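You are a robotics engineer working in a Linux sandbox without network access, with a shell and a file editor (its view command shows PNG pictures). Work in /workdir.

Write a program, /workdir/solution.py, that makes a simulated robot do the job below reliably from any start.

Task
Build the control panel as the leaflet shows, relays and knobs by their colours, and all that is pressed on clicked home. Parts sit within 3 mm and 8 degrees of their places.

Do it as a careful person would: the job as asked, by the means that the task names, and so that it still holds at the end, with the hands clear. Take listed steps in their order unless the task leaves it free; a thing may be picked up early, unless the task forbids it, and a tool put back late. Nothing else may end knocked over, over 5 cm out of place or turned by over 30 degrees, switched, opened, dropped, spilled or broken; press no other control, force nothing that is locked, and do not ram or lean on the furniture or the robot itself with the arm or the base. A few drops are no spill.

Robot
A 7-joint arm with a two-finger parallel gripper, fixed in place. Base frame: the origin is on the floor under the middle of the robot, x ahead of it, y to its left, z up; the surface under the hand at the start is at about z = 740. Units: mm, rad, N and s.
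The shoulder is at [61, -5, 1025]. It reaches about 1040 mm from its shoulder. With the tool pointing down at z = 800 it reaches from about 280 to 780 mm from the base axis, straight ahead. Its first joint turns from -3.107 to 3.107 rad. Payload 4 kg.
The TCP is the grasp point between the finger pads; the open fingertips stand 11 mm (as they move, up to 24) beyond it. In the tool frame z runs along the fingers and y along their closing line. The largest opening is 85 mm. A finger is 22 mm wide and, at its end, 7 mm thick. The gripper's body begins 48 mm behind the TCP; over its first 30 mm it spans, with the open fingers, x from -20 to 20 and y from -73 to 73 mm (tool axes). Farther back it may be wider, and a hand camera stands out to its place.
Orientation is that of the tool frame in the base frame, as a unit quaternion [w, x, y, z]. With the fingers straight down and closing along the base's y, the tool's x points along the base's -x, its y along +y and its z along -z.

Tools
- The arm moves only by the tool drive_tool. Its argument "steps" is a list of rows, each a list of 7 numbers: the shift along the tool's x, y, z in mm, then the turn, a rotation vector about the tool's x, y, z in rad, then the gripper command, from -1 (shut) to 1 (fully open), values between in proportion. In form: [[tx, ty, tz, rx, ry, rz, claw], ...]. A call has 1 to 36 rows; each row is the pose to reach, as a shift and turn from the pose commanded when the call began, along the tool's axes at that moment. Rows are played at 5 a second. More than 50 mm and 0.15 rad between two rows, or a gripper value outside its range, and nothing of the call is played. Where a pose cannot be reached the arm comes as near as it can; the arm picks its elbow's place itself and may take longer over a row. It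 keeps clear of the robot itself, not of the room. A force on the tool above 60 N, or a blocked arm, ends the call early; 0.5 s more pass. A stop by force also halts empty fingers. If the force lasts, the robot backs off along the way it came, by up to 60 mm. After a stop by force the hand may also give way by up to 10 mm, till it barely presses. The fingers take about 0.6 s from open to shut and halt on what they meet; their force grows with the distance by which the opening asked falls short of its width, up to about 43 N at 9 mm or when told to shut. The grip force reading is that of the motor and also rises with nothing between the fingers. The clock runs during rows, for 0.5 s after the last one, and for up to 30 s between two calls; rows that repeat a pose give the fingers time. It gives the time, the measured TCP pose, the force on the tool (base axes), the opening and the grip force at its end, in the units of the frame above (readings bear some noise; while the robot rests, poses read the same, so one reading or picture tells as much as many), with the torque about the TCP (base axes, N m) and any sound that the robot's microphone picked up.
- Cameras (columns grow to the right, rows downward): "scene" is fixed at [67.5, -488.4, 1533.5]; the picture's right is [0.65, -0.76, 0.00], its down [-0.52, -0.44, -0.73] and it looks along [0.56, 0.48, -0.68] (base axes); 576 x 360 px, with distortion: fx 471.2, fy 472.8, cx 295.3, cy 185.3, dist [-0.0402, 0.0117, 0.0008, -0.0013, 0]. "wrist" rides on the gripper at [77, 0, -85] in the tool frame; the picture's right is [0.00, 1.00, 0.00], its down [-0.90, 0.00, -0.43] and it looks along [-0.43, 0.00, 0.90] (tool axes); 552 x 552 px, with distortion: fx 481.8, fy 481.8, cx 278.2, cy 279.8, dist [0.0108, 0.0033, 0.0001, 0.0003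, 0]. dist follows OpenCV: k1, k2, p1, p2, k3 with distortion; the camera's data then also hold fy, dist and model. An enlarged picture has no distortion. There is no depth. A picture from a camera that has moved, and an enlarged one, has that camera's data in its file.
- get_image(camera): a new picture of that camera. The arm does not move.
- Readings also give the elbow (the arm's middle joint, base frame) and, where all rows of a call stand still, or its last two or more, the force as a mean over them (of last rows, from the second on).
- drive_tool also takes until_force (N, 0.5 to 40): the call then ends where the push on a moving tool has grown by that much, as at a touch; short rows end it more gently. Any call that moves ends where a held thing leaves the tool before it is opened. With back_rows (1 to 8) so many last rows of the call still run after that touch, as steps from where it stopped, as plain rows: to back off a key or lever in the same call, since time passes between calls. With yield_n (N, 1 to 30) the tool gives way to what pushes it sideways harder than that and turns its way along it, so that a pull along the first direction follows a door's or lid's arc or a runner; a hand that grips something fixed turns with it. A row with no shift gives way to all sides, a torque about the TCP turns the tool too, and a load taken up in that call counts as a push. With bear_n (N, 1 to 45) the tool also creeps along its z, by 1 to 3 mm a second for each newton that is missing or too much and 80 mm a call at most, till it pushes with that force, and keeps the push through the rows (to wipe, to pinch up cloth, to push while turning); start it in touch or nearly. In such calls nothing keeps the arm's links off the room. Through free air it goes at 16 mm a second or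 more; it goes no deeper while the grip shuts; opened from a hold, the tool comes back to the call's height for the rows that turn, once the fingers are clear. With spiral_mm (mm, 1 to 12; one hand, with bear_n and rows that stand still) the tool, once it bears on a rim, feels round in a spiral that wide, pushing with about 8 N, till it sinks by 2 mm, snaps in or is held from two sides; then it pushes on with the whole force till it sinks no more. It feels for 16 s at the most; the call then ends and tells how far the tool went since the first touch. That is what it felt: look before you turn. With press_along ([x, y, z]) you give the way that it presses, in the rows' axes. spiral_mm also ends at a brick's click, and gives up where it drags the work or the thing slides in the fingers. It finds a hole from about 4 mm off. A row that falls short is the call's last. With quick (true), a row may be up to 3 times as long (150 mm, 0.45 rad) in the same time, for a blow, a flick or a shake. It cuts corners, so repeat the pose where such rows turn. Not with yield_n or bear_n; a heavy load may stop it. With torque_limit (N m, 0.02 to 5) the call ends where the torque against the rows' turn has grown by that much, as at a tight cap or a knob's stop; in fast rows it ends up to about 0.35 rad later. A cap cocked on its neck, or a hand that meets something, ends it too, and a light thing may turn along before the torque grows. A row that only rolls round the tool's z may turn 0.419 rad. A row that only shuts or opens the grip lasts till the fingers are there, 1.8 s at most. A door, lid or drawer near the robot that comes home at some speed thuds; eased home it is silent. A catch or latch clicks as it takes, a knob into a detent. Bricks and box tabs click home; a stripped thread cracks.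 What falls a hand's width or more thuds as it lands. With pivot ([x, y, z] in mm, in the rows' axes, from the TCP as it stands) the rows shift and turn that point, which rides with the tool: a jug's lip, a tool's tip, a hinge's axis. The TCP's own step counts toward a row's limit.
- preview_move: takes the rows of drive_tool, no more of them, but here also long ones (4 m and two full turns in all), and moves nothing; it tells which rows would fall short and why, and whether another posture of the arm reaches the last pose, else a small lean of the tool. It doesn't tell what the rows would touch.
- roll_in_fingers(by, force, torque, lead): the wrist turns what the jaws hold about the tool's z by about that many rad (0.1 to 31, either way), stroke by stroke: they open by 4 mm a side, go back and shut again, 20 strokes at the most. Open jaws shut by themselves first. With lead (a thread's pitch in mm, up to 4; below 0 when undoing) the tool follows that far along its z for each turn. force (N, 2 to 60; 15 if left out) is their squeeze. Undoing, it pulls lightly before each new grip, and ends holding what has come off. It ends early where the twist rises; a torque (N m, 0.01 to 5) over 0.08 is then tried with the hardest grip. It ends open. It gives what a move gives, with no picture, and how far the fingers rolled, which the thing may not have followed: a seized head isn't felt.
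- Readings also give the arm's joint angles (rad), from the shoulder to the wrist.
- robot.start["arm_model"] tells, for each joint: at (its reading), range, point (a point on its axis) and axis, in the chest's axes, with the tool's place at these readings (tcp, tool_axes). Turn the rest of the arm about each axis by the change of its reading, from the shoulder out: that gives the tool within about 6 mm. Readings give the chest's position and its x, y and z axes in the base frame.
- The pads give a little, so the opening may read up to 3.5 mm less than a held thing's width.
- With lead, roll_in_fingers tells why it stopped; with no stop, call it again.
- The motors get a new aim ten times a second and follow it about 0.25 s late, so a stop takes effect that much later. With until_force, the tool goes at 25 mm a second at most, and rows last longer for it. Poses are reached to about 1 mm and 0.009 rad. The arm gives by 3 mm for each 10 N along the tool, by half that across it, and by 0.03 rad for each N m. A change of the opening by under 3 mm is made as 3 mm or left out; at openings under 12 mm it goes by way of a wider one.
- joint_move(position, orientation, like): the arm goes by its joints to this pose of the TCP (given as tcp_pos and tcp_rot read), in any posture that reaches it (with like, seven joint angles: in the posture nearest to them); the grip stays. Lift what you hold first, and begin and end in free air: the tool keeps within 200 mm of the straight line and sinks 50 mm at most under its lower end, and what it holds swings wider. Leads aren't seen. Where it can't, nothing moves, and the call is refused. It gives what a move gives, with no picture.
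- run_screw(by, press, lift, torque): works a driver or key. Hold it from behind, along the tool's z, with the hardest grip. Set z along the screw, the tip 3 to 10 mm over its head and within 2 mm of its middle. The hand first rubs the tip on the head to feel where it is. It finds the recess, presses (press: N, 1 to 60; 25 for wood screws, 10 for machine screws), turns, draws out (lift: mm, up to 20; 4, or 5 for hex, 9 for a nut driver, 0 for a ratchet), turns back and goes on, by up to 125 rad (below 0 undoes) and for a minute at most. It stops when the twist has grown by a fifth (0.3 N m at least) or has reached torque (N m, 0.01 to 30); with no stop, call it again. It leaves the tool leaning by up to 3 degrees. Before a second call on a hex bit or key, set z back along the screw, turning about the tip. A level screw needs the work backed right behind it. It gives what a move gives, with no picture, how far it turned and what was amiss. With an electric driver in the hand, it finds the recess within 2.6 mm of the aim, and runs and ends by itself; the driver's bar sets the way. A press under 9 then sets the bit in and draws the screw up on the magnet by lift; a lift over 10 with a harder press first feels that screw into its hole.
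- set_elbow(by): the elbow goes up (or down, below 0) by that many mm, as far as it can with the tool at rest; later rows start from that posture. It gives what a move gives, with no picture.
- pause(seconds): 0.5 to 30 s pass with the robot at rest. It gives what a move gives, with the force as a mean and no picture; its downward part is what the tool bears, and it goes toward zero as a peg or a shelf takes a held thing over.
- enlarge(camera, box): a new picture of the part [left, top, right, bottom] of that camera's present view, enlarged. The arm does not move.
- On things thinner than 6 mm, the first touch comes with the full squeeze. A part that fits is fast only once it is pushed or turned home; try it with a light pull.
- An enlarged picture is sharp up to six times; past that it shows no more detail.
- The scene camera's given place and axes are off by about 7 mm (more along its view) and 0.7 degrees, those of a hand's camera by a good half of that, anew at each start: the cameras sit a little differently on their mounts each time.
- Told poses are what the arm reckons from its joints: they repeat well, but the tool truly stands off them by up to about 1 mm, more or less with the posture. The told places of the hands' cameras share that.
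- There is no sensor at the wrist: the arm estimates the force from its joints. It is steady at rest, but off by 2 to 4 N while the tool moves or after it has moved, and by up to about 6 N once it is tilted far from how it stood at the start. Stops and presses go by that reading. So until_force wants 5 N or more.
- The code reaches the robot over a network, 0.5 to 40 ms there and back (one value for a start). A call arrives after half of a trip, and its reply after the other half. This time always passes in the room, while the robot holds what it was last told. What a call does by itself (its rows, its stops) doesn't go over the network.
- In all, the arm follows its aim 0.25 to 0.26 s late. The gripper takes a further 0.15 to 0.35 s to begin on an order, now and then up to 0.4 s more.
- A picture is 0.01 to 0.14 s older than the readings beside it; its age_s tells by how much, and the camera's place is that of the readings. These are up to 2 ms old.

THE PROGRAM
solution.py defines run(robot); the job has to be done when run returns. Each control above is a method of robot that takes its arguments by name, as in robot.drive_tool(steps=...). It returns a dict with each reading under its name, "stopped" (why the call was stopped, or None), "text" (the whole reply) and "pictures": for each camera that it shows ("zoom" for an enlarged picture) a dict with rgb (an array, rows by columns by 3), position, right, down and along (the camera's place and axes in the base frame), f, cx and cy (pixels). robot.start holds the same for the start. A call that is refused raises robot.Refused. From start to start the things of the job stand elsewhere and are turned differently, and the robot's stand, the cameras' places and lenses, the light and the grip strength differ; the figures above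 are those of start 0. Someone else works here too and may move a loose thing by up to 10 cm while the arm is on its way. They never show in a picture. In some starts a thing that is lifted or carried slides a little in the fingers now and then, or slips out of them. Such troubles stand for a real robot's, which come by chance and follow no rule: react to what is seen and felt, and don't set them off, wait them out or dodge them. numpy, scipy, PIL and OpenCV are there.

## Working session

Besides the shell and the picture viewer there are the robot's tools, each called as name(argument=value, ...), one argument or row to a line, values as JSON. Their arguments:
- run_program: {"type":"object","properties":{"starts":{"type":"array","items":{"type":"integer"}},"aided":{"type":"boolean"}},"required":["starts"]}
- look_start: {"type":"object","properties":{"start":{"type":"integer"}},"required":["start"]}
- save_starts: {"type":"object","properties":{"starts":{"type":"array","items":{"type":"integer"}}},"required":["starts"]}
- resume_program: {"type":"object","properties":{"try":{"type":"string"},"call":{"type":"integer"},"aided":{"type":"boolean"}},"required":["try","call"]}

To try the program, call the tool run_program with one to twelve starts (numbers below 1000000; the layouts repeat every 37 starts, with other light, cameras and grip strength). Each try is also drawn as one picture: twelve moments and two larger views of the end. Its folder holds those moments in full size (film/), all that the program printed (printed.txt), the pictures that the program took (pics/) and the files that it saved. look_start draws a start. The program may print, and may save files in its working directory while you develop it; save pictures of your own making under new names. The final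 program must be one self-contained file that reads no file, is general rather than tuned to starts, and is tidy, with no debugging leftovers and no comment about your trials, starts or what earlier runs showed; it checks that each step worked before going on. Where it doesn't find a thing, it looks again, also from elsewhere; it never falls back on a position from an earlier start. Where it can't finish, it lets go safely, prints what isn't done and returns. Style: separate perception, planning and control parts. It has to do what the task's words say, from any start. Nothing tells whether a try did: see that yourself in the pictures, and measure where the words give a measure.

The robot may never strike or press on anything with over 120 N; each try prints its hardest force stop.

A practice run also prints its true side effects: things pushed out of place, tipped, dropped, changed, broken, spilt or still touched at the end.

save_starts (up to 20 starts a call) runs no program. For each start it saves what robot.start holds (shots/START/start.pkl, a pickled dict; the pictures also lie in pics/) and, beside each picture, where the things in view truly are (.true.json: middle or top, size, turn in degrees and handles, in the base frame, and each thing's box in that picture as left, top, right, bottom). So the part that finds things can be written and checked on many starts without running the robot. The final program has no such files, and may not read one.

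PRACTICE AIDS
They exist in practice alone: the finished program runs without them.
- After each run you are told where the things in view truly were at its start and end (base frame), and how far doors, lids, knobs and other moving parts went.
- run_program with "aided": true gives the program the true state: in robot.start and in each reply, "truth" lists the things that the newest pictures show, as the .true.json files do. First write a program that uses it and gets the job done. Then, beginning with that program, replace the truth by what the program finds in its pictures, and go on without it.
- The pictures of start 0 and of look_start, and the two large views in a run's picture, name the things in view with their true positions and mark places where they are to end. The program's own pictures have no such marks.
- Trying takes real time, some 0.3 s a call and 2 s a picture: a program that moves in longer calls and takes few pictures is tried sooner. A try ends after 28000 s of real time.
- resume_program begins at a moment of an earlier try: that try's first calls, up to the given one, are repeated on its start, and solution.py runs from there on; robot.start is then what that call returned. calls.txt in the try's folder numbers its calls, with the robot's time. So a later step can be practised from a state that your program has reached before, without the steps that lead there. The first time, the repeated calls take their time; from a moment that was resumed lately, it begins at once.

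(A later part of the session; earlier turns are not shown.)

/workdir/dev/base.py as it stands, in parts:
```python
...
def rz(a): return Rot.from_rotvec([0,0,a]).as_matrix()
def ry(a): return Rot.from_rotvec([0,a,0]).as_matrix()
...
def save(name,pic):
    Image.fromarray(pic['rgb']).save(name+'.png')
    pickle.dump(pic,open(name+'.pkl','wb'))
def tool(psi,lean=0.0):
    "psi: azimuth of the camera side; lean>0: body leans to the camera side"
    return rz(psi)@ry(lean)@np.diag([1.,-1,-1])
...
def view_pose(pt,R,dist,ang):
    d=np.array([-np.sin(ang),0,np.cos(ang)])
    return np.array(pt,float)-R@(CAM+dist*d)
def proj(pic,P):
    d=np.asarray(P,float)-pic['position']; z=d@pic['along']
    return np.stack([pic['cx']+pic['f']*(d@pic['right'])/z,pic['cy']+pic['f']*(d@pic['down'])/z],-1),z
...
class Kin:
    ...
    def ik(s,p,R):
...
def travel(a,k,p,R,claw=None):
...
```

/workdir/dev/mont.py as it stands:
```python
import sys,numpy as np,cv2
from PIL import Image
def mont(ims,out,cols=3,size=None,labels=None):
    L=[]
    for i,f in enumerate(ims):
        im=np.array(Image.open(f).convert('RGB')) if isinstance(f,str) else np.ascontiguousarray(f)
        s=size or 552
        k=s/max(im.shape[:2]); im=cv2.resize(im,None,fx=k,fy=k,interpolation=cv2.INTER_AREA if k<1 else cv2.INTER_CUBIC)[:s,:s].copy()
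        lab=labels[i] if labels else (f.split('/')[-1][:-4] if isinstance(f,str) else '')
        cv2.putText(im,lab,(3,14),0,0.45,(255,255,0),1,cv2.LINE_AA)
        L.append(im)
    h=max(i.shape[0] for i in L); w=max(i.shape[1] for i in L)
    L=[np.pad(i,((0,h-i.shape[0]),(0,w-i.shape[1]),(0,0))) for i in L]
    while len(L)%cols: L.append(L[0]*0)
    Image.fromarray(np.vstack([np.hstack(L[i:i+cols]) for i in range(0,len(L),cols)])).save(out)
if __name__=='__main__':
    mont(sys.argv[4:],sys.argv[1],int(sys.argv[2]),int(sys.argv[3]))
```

View /workdir/view/a.png

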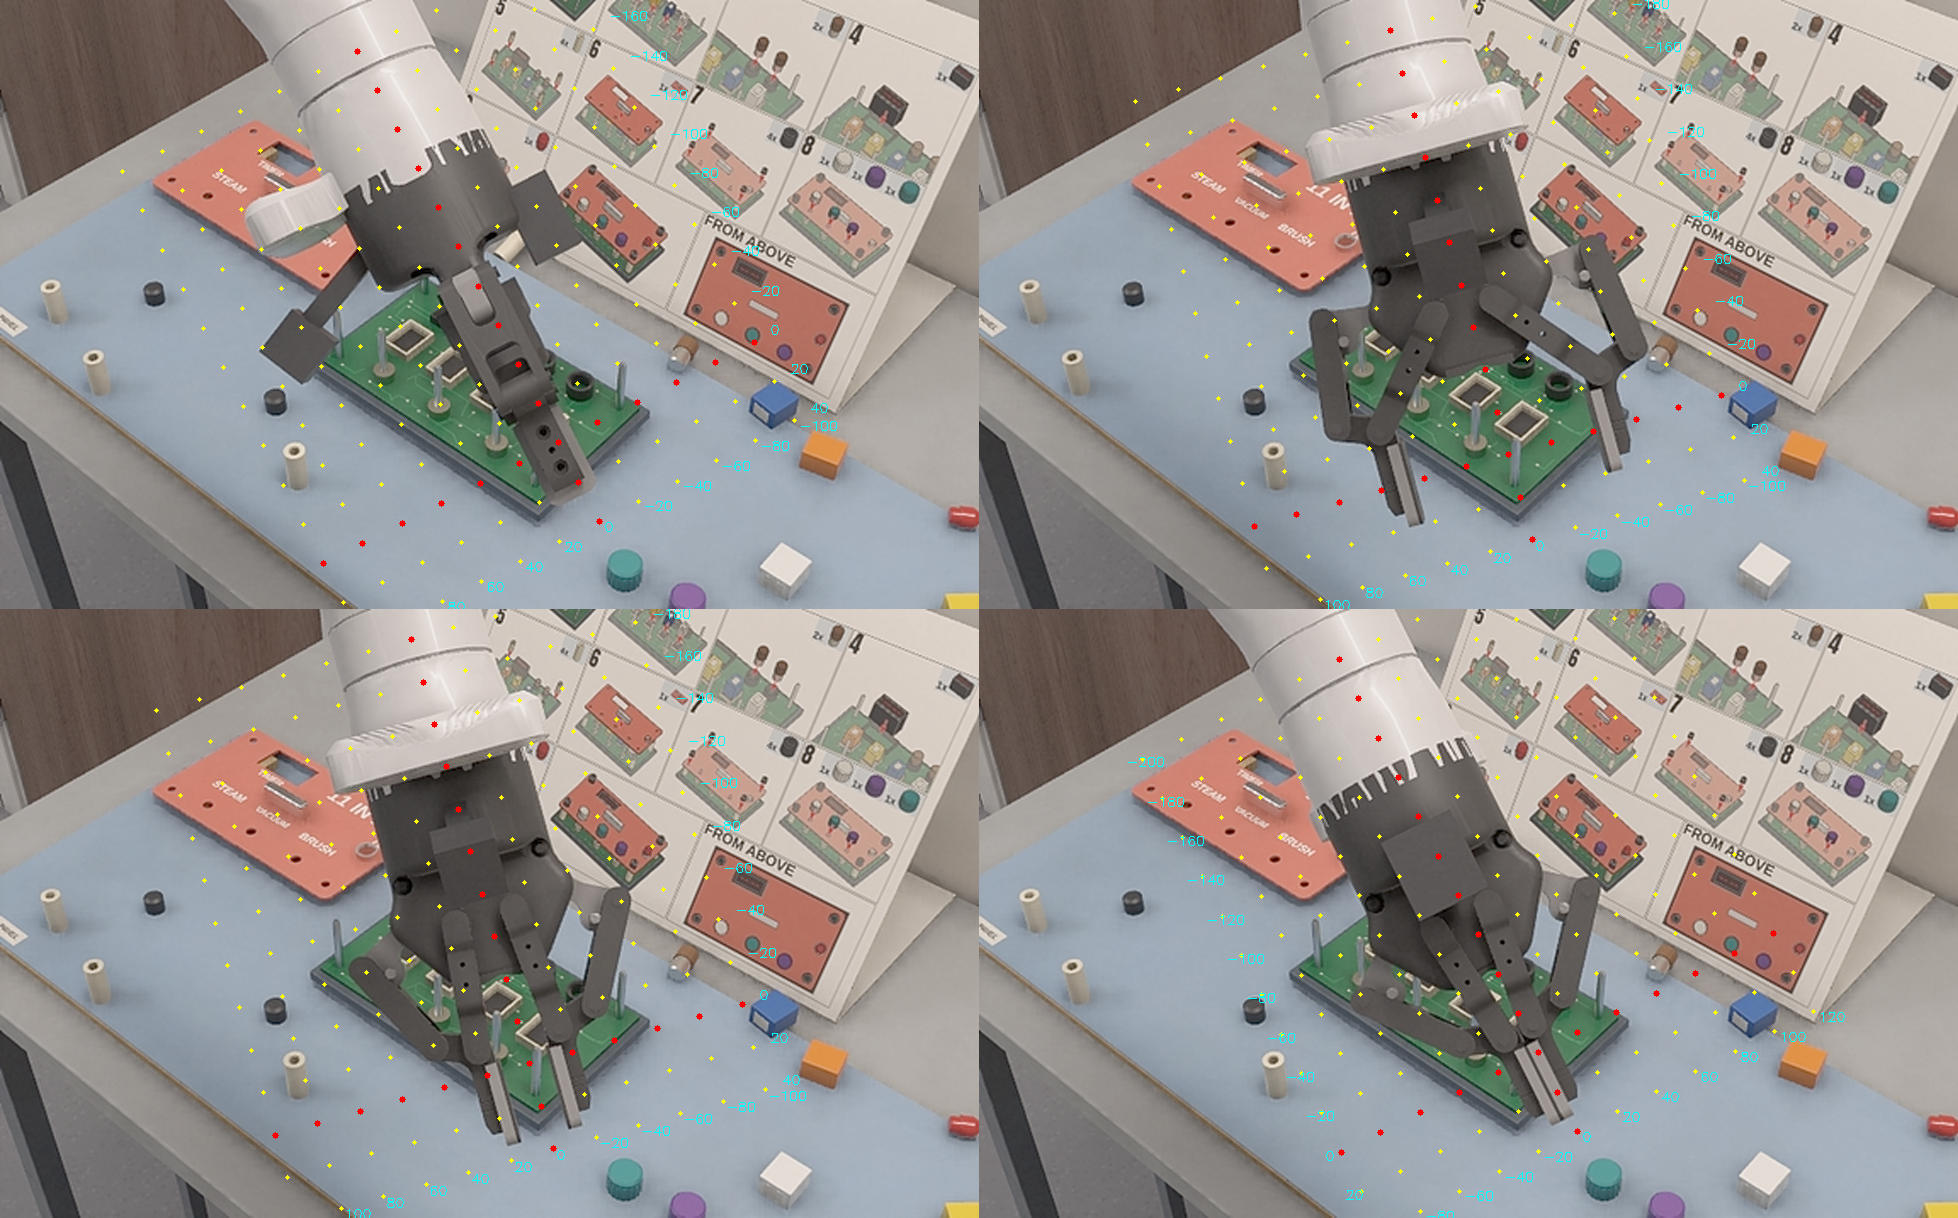

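```bash
cd /workdir
cat > dev/vis.py <<'EOF'
import numpy as np, cv2, pickle
from scipy.spatial.transform import Rotation as Rot
from scipy.optimize import least_squares
def pose(R=np.eye(3),t=(0,0,0)):
    T=np.eye(4); T[:3,:3]=R; T[:3,3]=t; return T
def twist(v): return pose(Rot.from_rotvec(v[3:]).as_matrix(),v[:3])
def app(T,P): return np.asarray(P,float)@T[:3,:3].T+T[:3,3]
class View:
    def __init__(s,p):
        s.K=np.array([[p['f'],0,p['cx']],[0,p.get('fy',p['f']),p['cy']],[0,0,1]])
        s.rgb=p['rgb']
        if p.get('dist') is not None:
            m=cv2.initUndistortRectifyMap(s.K,np.array(p['dist']),None,s.K,s.rgb.shape[1::-1],cv2.CV_32FC1)
            s.rgb=cv2.remap(s.rgb,*m,cv2.INTER_CUBIC,borderMode=cv2.BORDER_REPLICATE)
        s.told=pose(Rot.from_matrix(np.array([p['right'],p['down'],p['along']]).T).as_matrix(),p['position']); s.T=s.told
        s.im=cv2.GaussianBlur(s.rgb.astype(np.float32),(0,0),0.7); s.raw=p
    def project(s,P,T=None):
        T=s.T if T is None else T
        c=(np.asarray(P,float)-T[:3,3])@T[:3,:3]@s.K.T
        return c[...,:2]/c[...,2:]
    def ray(s,uv): return np.append(uv,1)@np.linalg.inv(s.K).T@s.T[:3,:3].T
    def onz(s,uv,z):
        r=s.ray(uv); return s.T[:3,3]+r*(z-s.T[2,3])/r[2]
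    def rect(s,T,hx,hy,res):
        x,y=np.meshgrid(np.arange(hx,-hx-1e-6,-res),np.arange(hy,-hy-1e-6,-res),indexing='ij')
        uv=s.project(app(T,np.stack([x,y,0*x],-1))).astype(np.float32)
        return cv2.remap(s.rgb,uv,None,cv2.INTER_CUBIC)
def load(f): return View(pickle.load(open(f,'rb')))
def grid(im,hx,hy,res,step=10):
    im=im.copy()
    for x in np.arange(-(hx//step)*step,hx+1,step):
        cv2.putText(im,'%g'%x,(0,int((hx-x)/res)+4),0,0.35,(255,255,0),1)
        for y in np.arange(-(hy//step)*step,hy+1,step): cv2.circle(im,(int(round((hy-y)/res)),int(round((hx-x)/res))),1,(255,255,0),-1)
    for y in np.arange(-(hy//step)*step,hy+1,step): cv2.putText(im,'%g'%y,(int((hy-y)/res)-8,im.shape[0]-3),0,0.35,(255,255,0),1)
    return im
def edges(v,P,N,reach,sign):
    "P points, N 3d offset across the edge in its face, sign: brightness change along N (0 any)"
    uv=v.project(P); t=v.project(P+np.cross(N,[0,0,1])*0.1)-uv; n=np.stack([-t[:,1],t[:,0]],-1); n/=np.linalg.norm(n,axis=1)[:,None]
    n*=np.sign(((v.project(P+N*0.1)-uv)*n).sum(1))[:,None]
    s=np.arange(-reach-1,reach+1.01,0.5); g=(uv[:,None]+s[None,:,None]*n[:,None]).astype(np.float32)
    pr=cv2.remap(v.im,g,None,cv2.INTER_CUBIC); d=pr[:,2:]-pr[:,:-2]; s=s[1:-1]
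    m=np.where(np.abs(sign)[:,None]>0,d.mean(2)*sign[:,None],np.linalg.norm(d,axis=2)/1.7)
    i=m[:,1:-1].argmax(1)+1; r=np.arange(len(P)); a,b,c=m[r,i-1],m[r,i],m[r,i+1]
    ok=(b>=a)&(b>=c)&(b>2)&(uv>reach+2).all(1)&(uv<np.array(v.rgb.shape[1::-1])-reach-3).all(1)
    off=s[i]+0.25*(a-c)/np.minimum(a-2*b+c,-1e-6)*ok
    return uv+off[:,None]*n,n,ok
def rect_pts(cx,cy,z,hx,hy,n=8):
    u=np.linspace(-0.8,0.8,n); P=[];N=[]
    for s in (1,-1):
        P+=[np.c_[cx+s*hx+0*u,cy+hy*u,z+0*u],np.c_[cx+hx*u,cy+s*hy+0*u,z+0*u]]; N+=[np.tile([s,0,0],(n,1)),np.tile([0,s,0],(n,1))]
    return np.vstack(P),np.vstack(N).astype(float)
def circ_pts(cx,cy,z,r,n=24):
    a=np.arange(n)*2*np.pi/n; N=np.c_[np.cos(a),np.sin(a),0*a]; return N*r+[cx,cy,z],N
EOF
cat > /tmp/b.py <<'EOF'
import sys; sys.path.insert(0,'dev')
from vis import *; from mont import mont
from PIL import Image
np.set_printoptions(precision=3,suppress=True,linewidth=150)
V=[load(f'runs/005_start0/b{i}.pkl') for i in range(14)]
# template of rims
res=0.5
tm=np.zeros((81,321),np.float32)
for y in (-60,-20,20,60):
    c=160+y*2; tm[40-29:40+30,c-23:c+24]=1; tm[40-25:40+26,c-19:c+20]=-0.3
cs=[]
for v in V:
    im=v.rect(pose(t=[650,0,770]),60,130,res)[...,0].astype(np.float32)
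    m=cv2.matchTemplate(im,tm,cv2.TM_CCOEFF_NORMED); _,b,_,l=cv2.minMaxLoc(m)
    c=np.array([650+60-(l[1]+40)*res,130-(l[0]+160)*res,770]); cs.append(v.project(c)); print(round(b,2),c,end=';')
def r0(x): return np.r_[np.concatenate([v.project(x[6:],v.told@twist(x[:6]))-c for v,c in zip(V,cs)]),x[:3]/4,x[3:6]/0.007]
x=least_squares(r0,np.r_[np.zeros(6),650,0,770]).x; print(x)
x=np.r_[x,0,0,0,14.6,11.6,12.6,9.6,20,60,1,0,0]
def model(x):
    P=[];N=[];S=[]
    for y in (-x[17],-x[16],x[16],x[17]):
        for hx,hy,s in ((x[12],x[13],-1),(x[14],x[15],1)):
            p,n=rect_pts(0,y,0,hx,hy); P.append(p);N.append(n);S+=[s]*len(p)
    T=twist(x[6:12]); return app(T,np.vstack(P)),np.vstack(N)@T[:3,:3].T,np.array(S)
for reach in (4,3,2,1.5,1.5):
    P,N,S=model(x)
    for v in V: v.T=v.told@twist(x[:6])
    E=[edges(v,P,N,reach,S) for v in V]
    def r1(x,w=1e4):
        P,_,_=model(x)
        return np.concatenate([((((v.project(P,v.told@twist(x[:6]))-276)*x[18]+276+x[19:21]-e)*n).sum(1))[ok] for v,(e,n,ok) in zip(V,E)]+[(x[18:]-[1,0,0])*w*np.array([100,1,1])])
    s=least_squares(r1,x,loss='soft_l1',f_scale=0.5,x_scale='jac'); x=s.x; print(np.std(s.fun),len(s.fun))
print(x)
s=least_squares(r1,x,loss='soft_l1',f_scale=0.5,x_scale='jac',args=(0,)); print(np.std(s.fun),s.x)
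P,N,S=model(x)
for v,(e,n,ok) in zip(V,E):
    s=least_squares(lambda d:(((v.project(P+d)-e)*n).sum(1))[ok],np.zeros(3),loss='soft_l1',f_scale=0.3); print(s.x,round(np.std(s.fun),2))
import glob
for f in sorted(glob.glob('runs/005_start0/bz*_[012].pkl')):
    v=load(f); v.T=v.told@twist(x[:6]); e,n,ok=edges(v,P,N,5,S)
    s=least_squares(lambda d:(((v.project(P+d)-e)*n).sum(1))[ok],np.zeros(3),loss='soft_l1',f_scale=0.3); print(f[-9:],s.x,round(np.std(s.fun),2))
np.save('/tmp/cal0.npy',x)
EOF
python3 /tmp/b.py
```

```text
0.21 [628.  -42.5 770. ];0.24 [658.5   5.  770. ];0.19 [624.5 -42.5 770. ];0.19 [625.   0. 770.];0.21 [624. -41. 770.];0.23 [650.5   6.  770. ];0.2 [652.   47.5 770. ];0.22 [650.   9. 770.];0.22 [625.5  47.5 770. ];0.21 [624.5 -36.5 770. ];0.23 [627.5  47.  770. ];0.23 [627.5 -31.  770. ];0.22 [629.  50. 770.];0.26 [630. -39. 770.];[ -5.006 -63.153 -30.014   0.033   0.018   0.113 623.19    0.716 599.26 ]
2.5135512156486253 1307
1.8235332546700862 1118
1.1893913227678317 888
0.9286431748124604 795
0.9391971952845987 790
[ -17.379 -154.19    91.19    -0.037    0.049    0.117  622.275   -0.288  461.575   -0.007    0.02    -0.019   15.738   13.105   13.377    9.591
   21.702   61.963    1.       0.      -0.   ]
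0.9337359253229119 [ -17.268 -161.638   55.798   -0.055    0.068    0.117  622.28    -0.289  452.61    -0.005    0.013   -0.02    15.78    13.149   13.398    9.606
   21.682   61.972    1.097   12.681    6.6  ]
[-0.237 -0.251 29.248] 1.12
[ 1.899 -1.661 25.084] 1.03
[ 0.23  -1.218 24.53 ] 0.78
[ 0.585 -0.164 28.667] 1.08
[-0.521 -0.861 29.046] 0.83
[ 0.956  0.772 30.895] 0.93
[-0.65   0.058 26.36 ] 0.62
[-3.204 -0.338 23.82 ] 1.0
[ 0.159  0.176 29.37 ] 0.84
[-1.342  0.875 26.702] 0.97
[ 0.297  1.15  27.17 ] 0.92
[ 0.015  0.311 27.213] 0.81
[ 1.05   1.079 24.598] 0.84
[ 0.203  0.191 28.612] 0.81
bz3_0.pkl [18353.325  -458.183  -134.967] 1.14
bz3_1.pkl [0.562 2.349 3.82 ] 3.19
bz3_2.pkl [ 0.554 -0.765 -1.028] 2.8
bz7_0.pkl [-362.938  -91.764 -547.022] 1.75
bz7_1.pkl [-2.726 -0.054 -5.107] 3.28
bz7_2.pkl [ 0.034  0.952 -1.699] 1.24
```

```bash
cd /workdir && python3 -c "
import sys; sys.path.insert(0,'dev')
from vis import *; from PIL import Image
v=load('runs/005_start0/b6.pkl')
Image.fromarray(grid(v.rect(pose(t=[650,0,770]),80,130,0.2),80,130,0.2)).save('view/a.png')"
```

```text
(no output)
```

View /workdir/view/a.png

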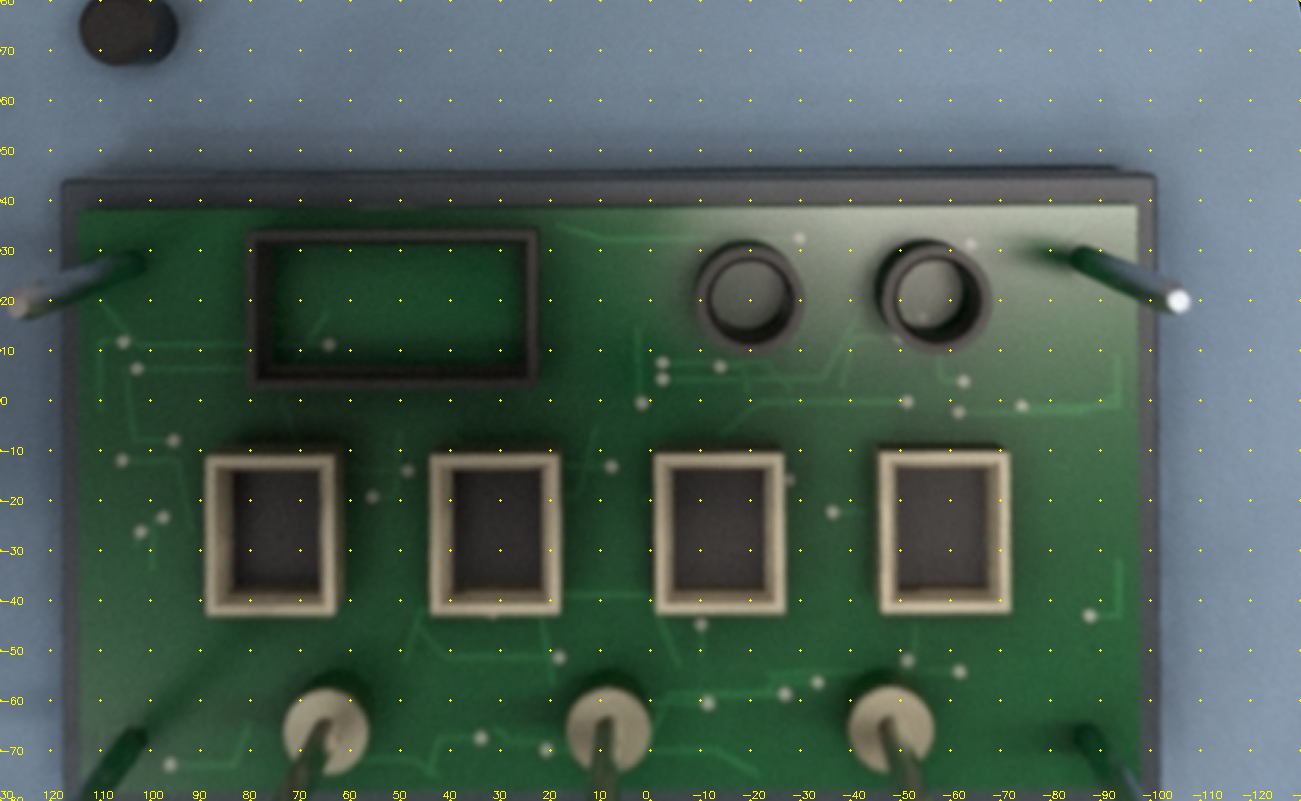

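```bash
cd /workdir && sed -i 's/np.zeros((81,321)/np.zeros((81,341)/; s/for y in (-60,-20,20,60)/for y in (-67,-22,22,67)/; s/c=160+y\*2; .*/c=170+y*2; tm[40-32:40+33,c-26:c+27]=1; tm[40-27:40+28,c-21:c+22]=-0.3/; s/(l\[0\]+160)/(l[0]+170)/; s/14.6,11.6,12.6,9.6,20,60/15.6,12.6,13.4,10.4,22,66/' /tmp/b.py && python3 /tmp/b.py
```

```text
0.51 [628.    4.5 770. ];0.66 [630.    3.5 770. ];0.43 [625.   4. 770.];0.5 [625.   2. 770.];0.63 [623.5   6.  770. ];0.63 [622.   4. 770.];0.63 [623.5   8.5 770. ];0.64 [621.5   8.  770. ];0.63 [625.5  10.  770. ];0.59 [623.5  11.5 770. ];0.55 [627.5  10.  770. ];0.63 [627.  12. 770.];0.58 [629.5   7.5 770. ];0.64 [631.   9. 770.];[  0.948  -1.122  -0.543   0.      0.001   0.003 626.854   6.969 775.766]
0.9956671639304795 3513
0.8655349104369534 3481
0.5678317506607249 3433
0.43133697557201306 3429
0.4038556613024987 3419
[  2.124   4.515 -12.197   0.001  -0.004   0.004 626.85    7.159 788.547  -0.     -0.      0.001  15.691  12.683  13.466  10.444  22.019  66.105
   1.     -0.     -0.   ]
0.40100330657688277 [  1.792   3.797 -10.747   0.003  -0.006   0.004 626.843   7.156 787.814  -0.     -0.      0.001  15.693  12.687  13.471  10.448  22.026  66.125
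   0.997  -1.435  -1.692]
[ 0.049 -0.06  -1.853] 0.43
[ 0.019  0.027 -1.971] 0.32
[-0.057  0.004 -2.224] 0.42
[-0.132 -0.083 -2.1  ] 0.41
[ 0.1   -0.116 -2.297] 0.49
[-0.179 -0.182 -2.034] 0.29
[-0.057  0.091 -1.916] 0.39
[ 0.372  0.114 -1.736] 0.3
[ 0.083 -0.035 -2.018] 0.36
[-0.044  0.086 -2.15 ] 0.27
[-0.024 -0.12  -2.185] 0.35
[-0.067  0.027 -2.098] 0.23
[ 0.067  0.037 -1.748] 0.38
[-0.169  0.087 -1.968] 0.26
bz3_0.pkl [-0.076 -1.068 -0.794] 1.57
bz3_1.pkl [-0.053 -0.397 -0.297] 1.83
bz3_2.pkl [-0.157 -0.5   -0.672] 1.9
bz7_0.pkl [1.075 0.158 1.601] 1.37
bz7_1.pkl [0.151 0.136 0.257] 1.36
bz7_2.pkl [-0.422  0.342 -0.522] 1.38
```

```bash
cd /workdir && cat >> dev/base.py <<'EOF'
def aim(a,k,c,az,tilt,dist,ang=0.33,psi=None):
    "camera at azimuth az from c, tilt from vertical"
    best=None; q0=np.array(a.last['joint angles']); c=np.array(c,float)
    back=-np.array([c[0]-60,c[1],0]); back/=np.linalg.norm(back)
    for pull in (0,0.15,0.3,0.45,0.6,0.8,1.1,1.5):
        u=np.array([np.sin(tilt)*np.cos(az),np.sin(tilt)*np.sin(az),np.cos(tilt)])+pull*back; u/=np.linalg.norm(u)
        A=Rot.align_vectors([u],[[0,0,1]])[0].as_matrix()
        for ps in ([psi] if psi is not None else np.arange(-3.14,3.14,0.2)):
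            R=A@rz(ps)@ry(-ang)@np.diag([1.,-1,-1]); p=view_pose(c,R,dist,ang); q=k.ik(p,R)
            if q is None or q[3]<0.35 or q[5]<0.35 or min((q-k.lim[:,0]).min(),(k.lim[:,1]-q).min())<0.15 or abs(q[4])>2 or p[2]<865: continue
            cost=np.abs(q-q0).sum()+0.3*abs(q[6])+0.5*abs(q[4])
            if best is None or cost<best[0]: best=(cost,p,R)
        if best: break
    if not best: print('no view',c); return False
    return travel(a,k,best[1],best[2])
def wzoom(robot,half,row=224):
    return robot.enlarge(camera='wrist',box=[278-half,row-half,278+half,row+half])['pictures']['zoom']
def keep(name,pic,a,**kw):
    pic=dict(pic,tcp_pos=a.last['tcp_pos'],tcp_rot=a.last['tcp_rot'],q=a.last['joint angles'],gap=a.last['finger_gap'],**kw); pickle.dump(pic,open(name+'.pkl','wb'))
EOF
cat dev/base.py > solution.py; cat >> solution.py <<'EOF'
import cv2,time
def run(robot):
    t0=time.time()
    a=Arm(robot); k=Kin(robot.start)
    sc=robot.start['pictures']['scene']; im=sc['rgb'].astype(float)+3
    def blob(m):
        n,l,st,ce=cv2.connectedComponentsWithStats(m.astype(np.uint8)); i=1+st[1:,4].argmax(); u,v=ce[i]
        d=sc['along']+sc['right']*(u-sc['cx'])/sc['f']+sc['down']*(v-sc['cy'])/sc['f']
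        return sc['position']+d*(765-sc['position'][2])/d[2]
    B=blob(cv2.morphologyEx(((im[...,1]>1.3*im[...,0])&(im[...,1]>1.25*im[...,2])).astype(np.uint8),cv2.MORPH_CLOSE,np.ones((7,7))))
    W=lambda:robot.get_image(camera='wrist')
    for i,(psi,az,tilt) in enumerate([(0,0,0),(0,1.57,0.6),(1.5,3.14,0.5),(2.5,2.5,0.4),(0,3.14,0.35),(-2.5,-2.5,0.4),(-1.5,3.14,0.5),(0,-1.57,0.6)]):
        if aim(a,k,B,az,tilt,260,psi=psi): keep(f'cal{i}',W()['pictures']['wrist'],a)
    things=list(robot.start['truth'])
    n=0
    for dx,ys in ((-170,(-360,-120,120,360)),(70,(360,120,-120,-360))):
        for dy in ys:
            if aim(a,k,B+[dx,dy,-15],0,0,400,ang=0.25,psi=0):
                r=W(); keep(f'sur{n}',r['pictures']['wrist'],a); n+=1
                for t in r['truth']:
                    if not any(t['centre']==u['centre'] for u in things): things.append(t)
    travel(a,k,[B[0]-30,B[1],1080],ry(-0.85)@tool(1.57))
    keep('leaf',W()['pictures']['wrist'],a)
    things.sort(key=lambda t:t['centre'][1])
    for i,t in enumerate(things):
        c=t['centre']; big=t['name']=='faceplate'; ph=np.arctan2(c[1],c[0]-60)+np.pi
        for j,(az,tilt) in enumerate([(ph-1.3,0.65),(0,0),(ph+1.3,0.65)][::1 if i%2 else -1]):
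            if aim(a,k,c,az,tilt,300 if big else 260):
                keep(f'part{i}_{j}',W()['pictures']['wrist'] if big else wzoom(robot,100),a,thing=t,now=a.last['truth'])
    print(np.round(B),t0,time.time())
EOF
```

```text
(no output)
```

run_program(
  starts=[0,3,5,6,11],
  aided=true,
)

```text
start 0: the program ran to its end; ended at 202 s after 133 calls; force stops 0; side effects: none; picture: runs/008_start0/film.png
truly, at the start (base frame, mm): spacer pillar middle [486.0, 49.0, 767.0], turned -101.0 degrees; spacer pillar middle [452.0, 229.0, 767.0], turned 58.0 degrees; spacer pillar middle [783.0, 101.0, 751.0], turned -96.0 degrees; spacer pillar middle [479.0, 318.0, 767.0], turned -1.0 degrees; faceplate middle [693.0, 279.0, 769.0], turned -90.0 degrees; blue relay middle [764.0, -169.0, 759.0], turned -5.0 degrees; orange relay middle [745.0, -223.0, 759.0], turned -49.0 degrees; white relay middle [639.0, -257.0, 759.0], turned 0.0 degrees; yellow relay middle [684.0, -365.0, 759.0], turned 27.0 degrees; fuse carrier middle [764.0, -86.0, 758.0], turned 168.0 degrees; fuse carrier middle [466.0, -224.0, 758.0], turned 118.0 degrees; timer module middle [537.0, -274.0, 762.0], turned 98.0 degrees; retaining cap middle [525.0, 114.0, 757.0], turned 104.0 degrees; retaining cap middle [543.0, 276.0, 757.0], turned -100.0 degrees; retaining cap middle [786.0, 281.0, 747.0], turned -54.0 degrees; retaining cap middle [727.0, 108.0, 757.0], turned -175.0 degrees
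truly, at the end (base frame, mm): spacer pillar middle [486.0, 49.0, 767.0], turned -101.0 degrees; spacer pillar middle [452.0, 229.0, 767.0], turned 58.0 degrees; spacer pillar middle [783.0, 101.0, 751.0], turned -96.0 degrees; spacer pillar middle [479.0, 318.0, 767.0], turned -1.0 degrees; faceplate middle [693.0, 279.0, 769.0], turned -90.0 degrees; blue relay middle [764.0, -169.0, 759.0], turned -5.0 degrees; orange relay middle [745.0, -223.0, 759.0], turned -49.0 degrees; white relay middle [639.0, -257.0, 759.0], turned 0.0 degrees; yellow relay middle [684.0, -365.0, 759.0], turned 27.0 degrees; fuse carrier middle [764.0, -86.0, 758.0], turned 168.0 degrees; fuse carrier middle [466.0, -224.0, 758.0], turned 118.0 degrees; timer module middle [537.0, -274.0, 762.0], turned 98.0 degrees; retaining cap middle [525.0, 114.0, 757.0], turned 104.0 degrees; retaining cap middle [543.0, 276.0, 757.0], turned -100.0 degrees; retaining cap middle [786.0, 281.0, 747.0], turned -54.0 degrees; retaining cap middle [727.0, 108.0, 757.0], turned -175.0 degrees
no view [618.02863674  -9.72850427 765.        ]
[618. -10. 765.] 1798964448.417598 1798964591.1601698

start 3: the program ran to its end; ended at 176 s after 129 calls; force stops 0; side effects: none; picture: runs/008_start3/film.png
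truly, at the start (base frame, mm): spacer pillar middle [599.0, 158.0, 767.0], turned 77.0 degrees; spacer pillar middle [521.0, -65.0, 767.0], turned 6.0 degrees; spacer pillar middle [516.0, 330.0, 767.0], turned -146.0 degrees; spacer pillar middle [602.0, 403.0, 767.0], turned 18.0 degrees; faceplate middle [693.0, 279.0, 769.0], turned -90.0 degrees; blue relay middle [763.0, -138.0, 759.0], turned -23.0 degrees; orange relay middle [676.0, -212.0, 759.0], turned -61.0 degrees; white relay middle [736.0, -262.0, 759.0], turned -78.0 degrees; yellow relay middle [614.0, -348.0, 759.0], turned 30.0 degrees; fuse carrier middle [761.0, -8.0, 758.0], turned -59.0 degrees; fuse carrier middle [664.0, -259.0, 758.0], turned -112.0 degrees; timer module middle [666.0, -333.0, 762.0], turned 88.0 degrees; retaining cap middle [515.0, 19.0, 757.0], turned 86.0 degrees; retaining cap middle [458.0, -32.0, 757.0], turned -93.0 degrees; retaining cap middle [404.0, 80.0, 748.0], turned -43.0 degrees; retaining cap middle [425.0, 361.0, 748.0], turned -90.0 degrees
truly, at the end (base frame, mm): spacer pillar middle [599.0, 158.0, 767.0], turned 77.0 degrees; spacer pillar middle [521.0, -65.0, 767.0], turned 6.0 degrees; spacer pillar middle [516.0, 330.0, 767.0], turned -146.0 degrees; spacer pillar middle [602.0, 403.0, 767.0], turned 18.0 degrees; faceplate middle [693.0, 279.0, 769.0], turned -90.0 degrees; blue relay middle [763.0, -138.0, 759.0], turned -23.0 degrees; orange relay middle [676.0, -212.0, 759.0], turned -61.0 degrees; white relay middle [736.0, -262.0, 759.0], turned -78.0 degrees; yellow relay middle [614.0, -348.0, 759.0], turned 30.0 degrees; fuse carrier middle [761.0, -8.0, 758.0], turned -59.0 degrees; fuse carrier middle [664.0, -259.0, 758.0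], turned -112.0 degrees; timer module middle [666.0, -333.0, 762.0], turned 88.0 degrees; retaining cap middle [515.0, 19.0, 757.0], turned 86.0 degrees; retaining cap middle [458.0, -32.0, 757.0], turned -93.0 degrees; retaining cap middle [404.0, 80.0, 748.0], turned -43.0 degrees; retaining cap middle [425.0, 361.0, 748.0], turned -90.0 degrees
no view [634.86442307  11.18583254 765.        ]
[635.  11. 765.] 1798964448.455823 1798964578.0430737

start 5: the program ran to its end; ended at 171 s after 129 calls; force stops 0; side effects: none; picture: runs/008_start5/film.png
truly, at the start (base frame, mm): spacer pillar middle [492.0, 214.0, 767.0], turned -118.0 degrees; spacer pillar middle [562.0, 498.0, 767.0], turned 91.0 degrees; spacer pillar middle [589.0, 453.0, 767.0], turned 139.0 degrees; spacer pillar middle [458.0, 469.0, 767.0], turned 11.0 degrees; faceplate middle [693.0, 379.0, 769.0], turned -90.0 degrees; blue relay middle [670.0, -45.0, 759.0], turned 78.0 degrees; orange relay middle [711.0, -119.0, 763.0], turned -90.0 degrees; white relay middle [672.0, -146.0, 759.0], turned 8.0 degrees; yellow relay middle [677.0, -201.0, 759.0], turned -171.0 degrees; fuse carrier middle [425.0, 138.0, 748.0], turned -160.0 degrees; fuse carrier middle [503.0, -159.0, 758.0], turned -28.0 degrees; timer module middle [558.0, -266.0, 762.0], turned 20.0 degrees; retaining cap middle [532.0, 233.0, 757.0], turned -33.0 degrees; retaining cap middle [540.0, 414.0, 757.0], turned 27.0 degrees; retaining cap middle [452.0, 503.0, 757.0], turned -29.0 degrees; retaining cap middle [724.0, 194.0, 757.0], turned -63.0 degrees
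truly, at the end (base frame, mm): spacer pillar middle [492.0, 214.0, 767.0], turned -118.0 degrees; spacer pillar middle [562.0, 498.0, 767.0], turned 91.0 degrees; spacer pillar middle [589.0, 453.0, 767.0], turned 139.0 degrees; spacer pillar middle [458.0, 469.0, 767.0], turned 11.0 degrees; faceplate middle [693.0, 379.0, 769.0], turned -90.0 degrees; blue relay middle [670.0, -45.0, 759.0], turned 78.0 degrees; orange relay middle [711.0, -119.0, 763.0], turned -90.0 degrees; white relay middle [672.0, -146.0, 759.0], turned 8.0 degrees; yellow relay middle [677.0, -201.0, 759.0], turned -171.0 degrees; fuse carrier middle [425.0, 138.0, 748.0], turned -160.0 degrees; fuse carrier middle [503.0, -159.0, 758.0], turned -28.0 degrees; timer module middle [558.0, -266.0, 762.0], turned 20.0 degrees; retaining cap middle [532.0, 233.0, 757.0], turned -33.0 degrees; retaining cap middle [540.0, 414.0, 757.0], turned 27.0 degrees; retaining cap middle [452.0, 503.0, 757.0], turned -29.0 degrees; retaining cap middle [724.0, 194.0, 757.0], turned -63.0 degrees
no view [635.13469917 103.414104   765.        ]
[635. 103. 765.] 1798964459.608811 1798964585.5473232

start 6: the program ran to its end; ended at 204 s after 133 calls; force stops 0; side effects: none; picture: runs/008_start6/film.png
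truly, at the start (base frame, mm): spacer pillar middle [549.0, 163.0, 767.0], turned 116.0 degrees; spacer pillar middle [734.0, -3.0, 752.0], turned 94.0 degrees; spacer pillar middle [370.0, 301.0, 757.0], turned 33.0 degrees; spacer pillar middle [396.0, 389.0, 767.0], turned 130.0 degrees; faceplate middle [643.0, 279.0, 769.0], turned -90.0 degrees; blue relay middle [608.0, -154.0, 759.0], turned 80.0 degrees; orange relay middle [697.0, -230.0, 759.0], turned -12.0 degrees; white relay middle [620.0, -267.0, 759.0], turned -100.0 degrees; yellow relay middle [619.0, -366.0, 759.0], turned 31.0 degrees; fuse carrier middle [710.0, -131.0, 758.0], turned 177.0 degrees; fuse carrier middle [563.0, -218.0, 758.0], turned -169.0 degrees; timer module middle [428.0, -273.0, 762.0], turned 146.0 degrees; retaining cap middle [434.0, 58.0, 757.0], turned -172.0 degrees; retaining cap middle [373.0, 90.0, 748.0], turned 69.0 degrees; retaining cap middle [474.0, 232.0, 757.0], turned -55.0 degrees; retaining cap middle [522.0, 387.0, 757.0], turned -120.0 degrees
truly, at the end (base frame, mm): spacer pillar middle [370.0, 301.0, 757.0], turned 33.0 degrees; spacer pillar middle [396.0, 389.0, 767.0], turned 130.0 degrees; faceplate middle [643.0, 279.0, 769.0], turned -90.0 degrees; blue relay middle [608.0, -154.0, 759.0], turned 80.0 degrees; orange relay middle [697.0, -230.0, 759.0], turned -12.0 degrees; white relay middle [620.0, -267.0, 759.0], turned -100.0 degrees; yellow relay middle [619.0, -366.0, 759.0], turned 31.0 degrees; fuse carrier middle [563.0, -218.0, 758.0], turned -169.0 degrees; timer module middle [428.0, -273.0, 762.0], turned 146.0 degrees; retaining cap middle [434.0, 58.0, 757.0], turned -172.0 degrees; retaining cap middle [373.0, 90.0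, 748.0], turned 69.0 degrees; retaining cap middle [522.0, 387.0, 757.0], turned -120.0 degrees; teal knob middle [472.0, -142.0, 759.0], turned 89.0 degrees; purple knob middle [526.0, -223.0, 759.0], turned -90.0 degrees; white knob middle [552.0, -314.0, 759.0], turned 165.0 degrees; pilot lamp lens middle [396.0, -90.0, 757.0], turned 76.0 degrees
no view [596.05739497  14.3514587  765.        ]
[596.  14. 765.] 1798964448.6562304 1798964596.112088

start 11: the program ran to its end; ended at 172 s after 125 calls; force stops 0; side effects: none; picture: runs/008_start11/film.png
truly, at the start (base frame, mm): spacer pillar middle [409.0, 217.0, 767.0], turned 20.0 degrees; spacer pillar middle [633.0, 30.0, 752.0], turned 83.0 degrees; spacer pillar middle [385.0, 325.0, 767.0], turned -150.0 degrees; spacer pillar middle [274.0, 196.0, 757.0], turned -149.0 degrees; faceplate middle [543.0, 329.0, 769.0], turned -90.0 degrees; blue relay middle [558.0, -85.0, 759.0], turned 92.0 degrees; orange relay middle [490.0, -148.0, 759.0], turned 1.0 degrees; white relay middle [462.0, -207.0, 759.0], turned 106.0 degrees; yellow relay middle [460.0, -287.0, 759.0], turned -8.0 degrees; fuse carrier middle [593.0, 100.0, 758.0], turned 23.0 degrees; fuse carrier middle [352.0, -266.0, 758.0], turned -164.0 degrees; timer module middle [514.0, -278.0, 762.0], turned 26.0 degrees; retaining cap middle [352.0, 121.0, 757.0], turned 51.0 degrees; retaining cap middle [419.0, 484.0, 747.0], turned 109.0 degrees; retaining cap middle [303.0, 233.0, 757.0], turned 110.0 degrees; retaining cap middle [406.0, 291.0, 757.0], turned 74.0 degrees
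truly, at the end (base frame, mm): spacer pillar middle [409.0, 217.0, 767.0], turned 20.0 degrees; spacer pillar middle [633.0, 30.0, 752.0], turned 83.0 degrees; spacer pillar middle [385.0, 325.0, 767.0], turned -150.0 degrees; spacer pillar middle [274.0, 196.0, 757.0], turned -149.0 degrees; faceplate middle [543.0, 329.0, 769.0], turned -90.0 degrees; blue relay middle [558.0, -85.0, 759.0], turned 92.0 degrees; orange relay middle [490.0, -148.0, 759.0], turned 1.0 degrees; white relay middle [462.0, -207.0, 759.0], turned 106.0 degrees; yellow relay middle [460.0, -287.0, 759.0], turned -8.0 degrees; fuse carrier middle [593.0, 100.0, 758.0], turned 23.0 degrees; fuse carrier middle [352.0, -266.0, 758.0], turned -164.0 degrees; timer module middle [514.0, -278.0, 762.0], turned 26.0 degrees; retaining cap middle [352.0, 121.0, 757.0], turned 51.0 degrees; retaining cap middle [419.0, 484.0, 747.0], turned 109.0 degrees; retaining cap middle [303.0, 233.0, 757.0], turned 110.0 degrees; retaining cap middle [406.0, 291.0, 757.0], turned 74.0 degrees
no view [482.98632195  53.02476787 765.        ]
no view [482.98632195  53.02476787 765.        ]
no view [482.98632195  53.02476787 765.        ]
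[483.  53. 765.] 1798964448.767147 1798964575.08543
```

```bash
cd /workdir && du -sh runs && df -h . | tail -1
cat > /tmp/v.py <<'EOF'
import sys,glob; sys.path.insert(0,'dev')
from vis import *; from mont import mont
ims=[];lab=[]
for s,names in ((6,('white relay','blue relay','timer','fuse','lamp','white knob')),(0,('white relay','yellow'))):
    seen=set()
    for i in range(20):
        fs=sorted(glob.glob(f'runs/008_start{s}/part{i}_*.pkl'))
        if not fs: continue
        t=pickle.load(open(fs[0],'rb'))['thing']
        if (any(n in t['name'] for n in names) and t['name'] not in seen) or (s==6 and t['name'] in('spacer pillar','retaining cap') and t['tilt']>5):
            seen.add(t['name']); print(t['name'],t['size'],t['tilt'])
            for f in fs: ims.append(pickle.load(open(f,'rb'))['rgb'][120:432,120:432]); lab.append(t['name'])
mont(ims,'view/a.png',6,312,lab)
print([(t['name'],t['size'],t['tilt']) for t in pickle.load(open('runs/008_start6/part2_1.pkl','rb'))['now'][-4:]])
EOF
python3 /tmp/v.py
```

```text
571M	runs
/dev/vda        252G  1.9G   80G   3% /
timer module [50.0, 24.0, 36.0] 90
white relay [18.0, 24.0, 27.0] 90
fuse carrier [17.0, 17.0, 27.0] 90
blue relay [18.0, 24.0, 27.0] 90
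spacer pillar [15.0, 15.0, 34.0] 73
retaining cap [16.0, 16.0, 15.0] 87
yellow relay [18.0, 24.0, 27.0] 90
white relay [18.0, 24.0, 27.0] 90
[('retaining cap', [16.0, 16.0, 15.0], 0), ('retaining cap', [16.0, 16.0, 15.0], 87), ('retaining cap', [16.0, 16.0, 15.0], 0), ('retaining cap', [16.0, 16.0, 15.0], 0)]
```

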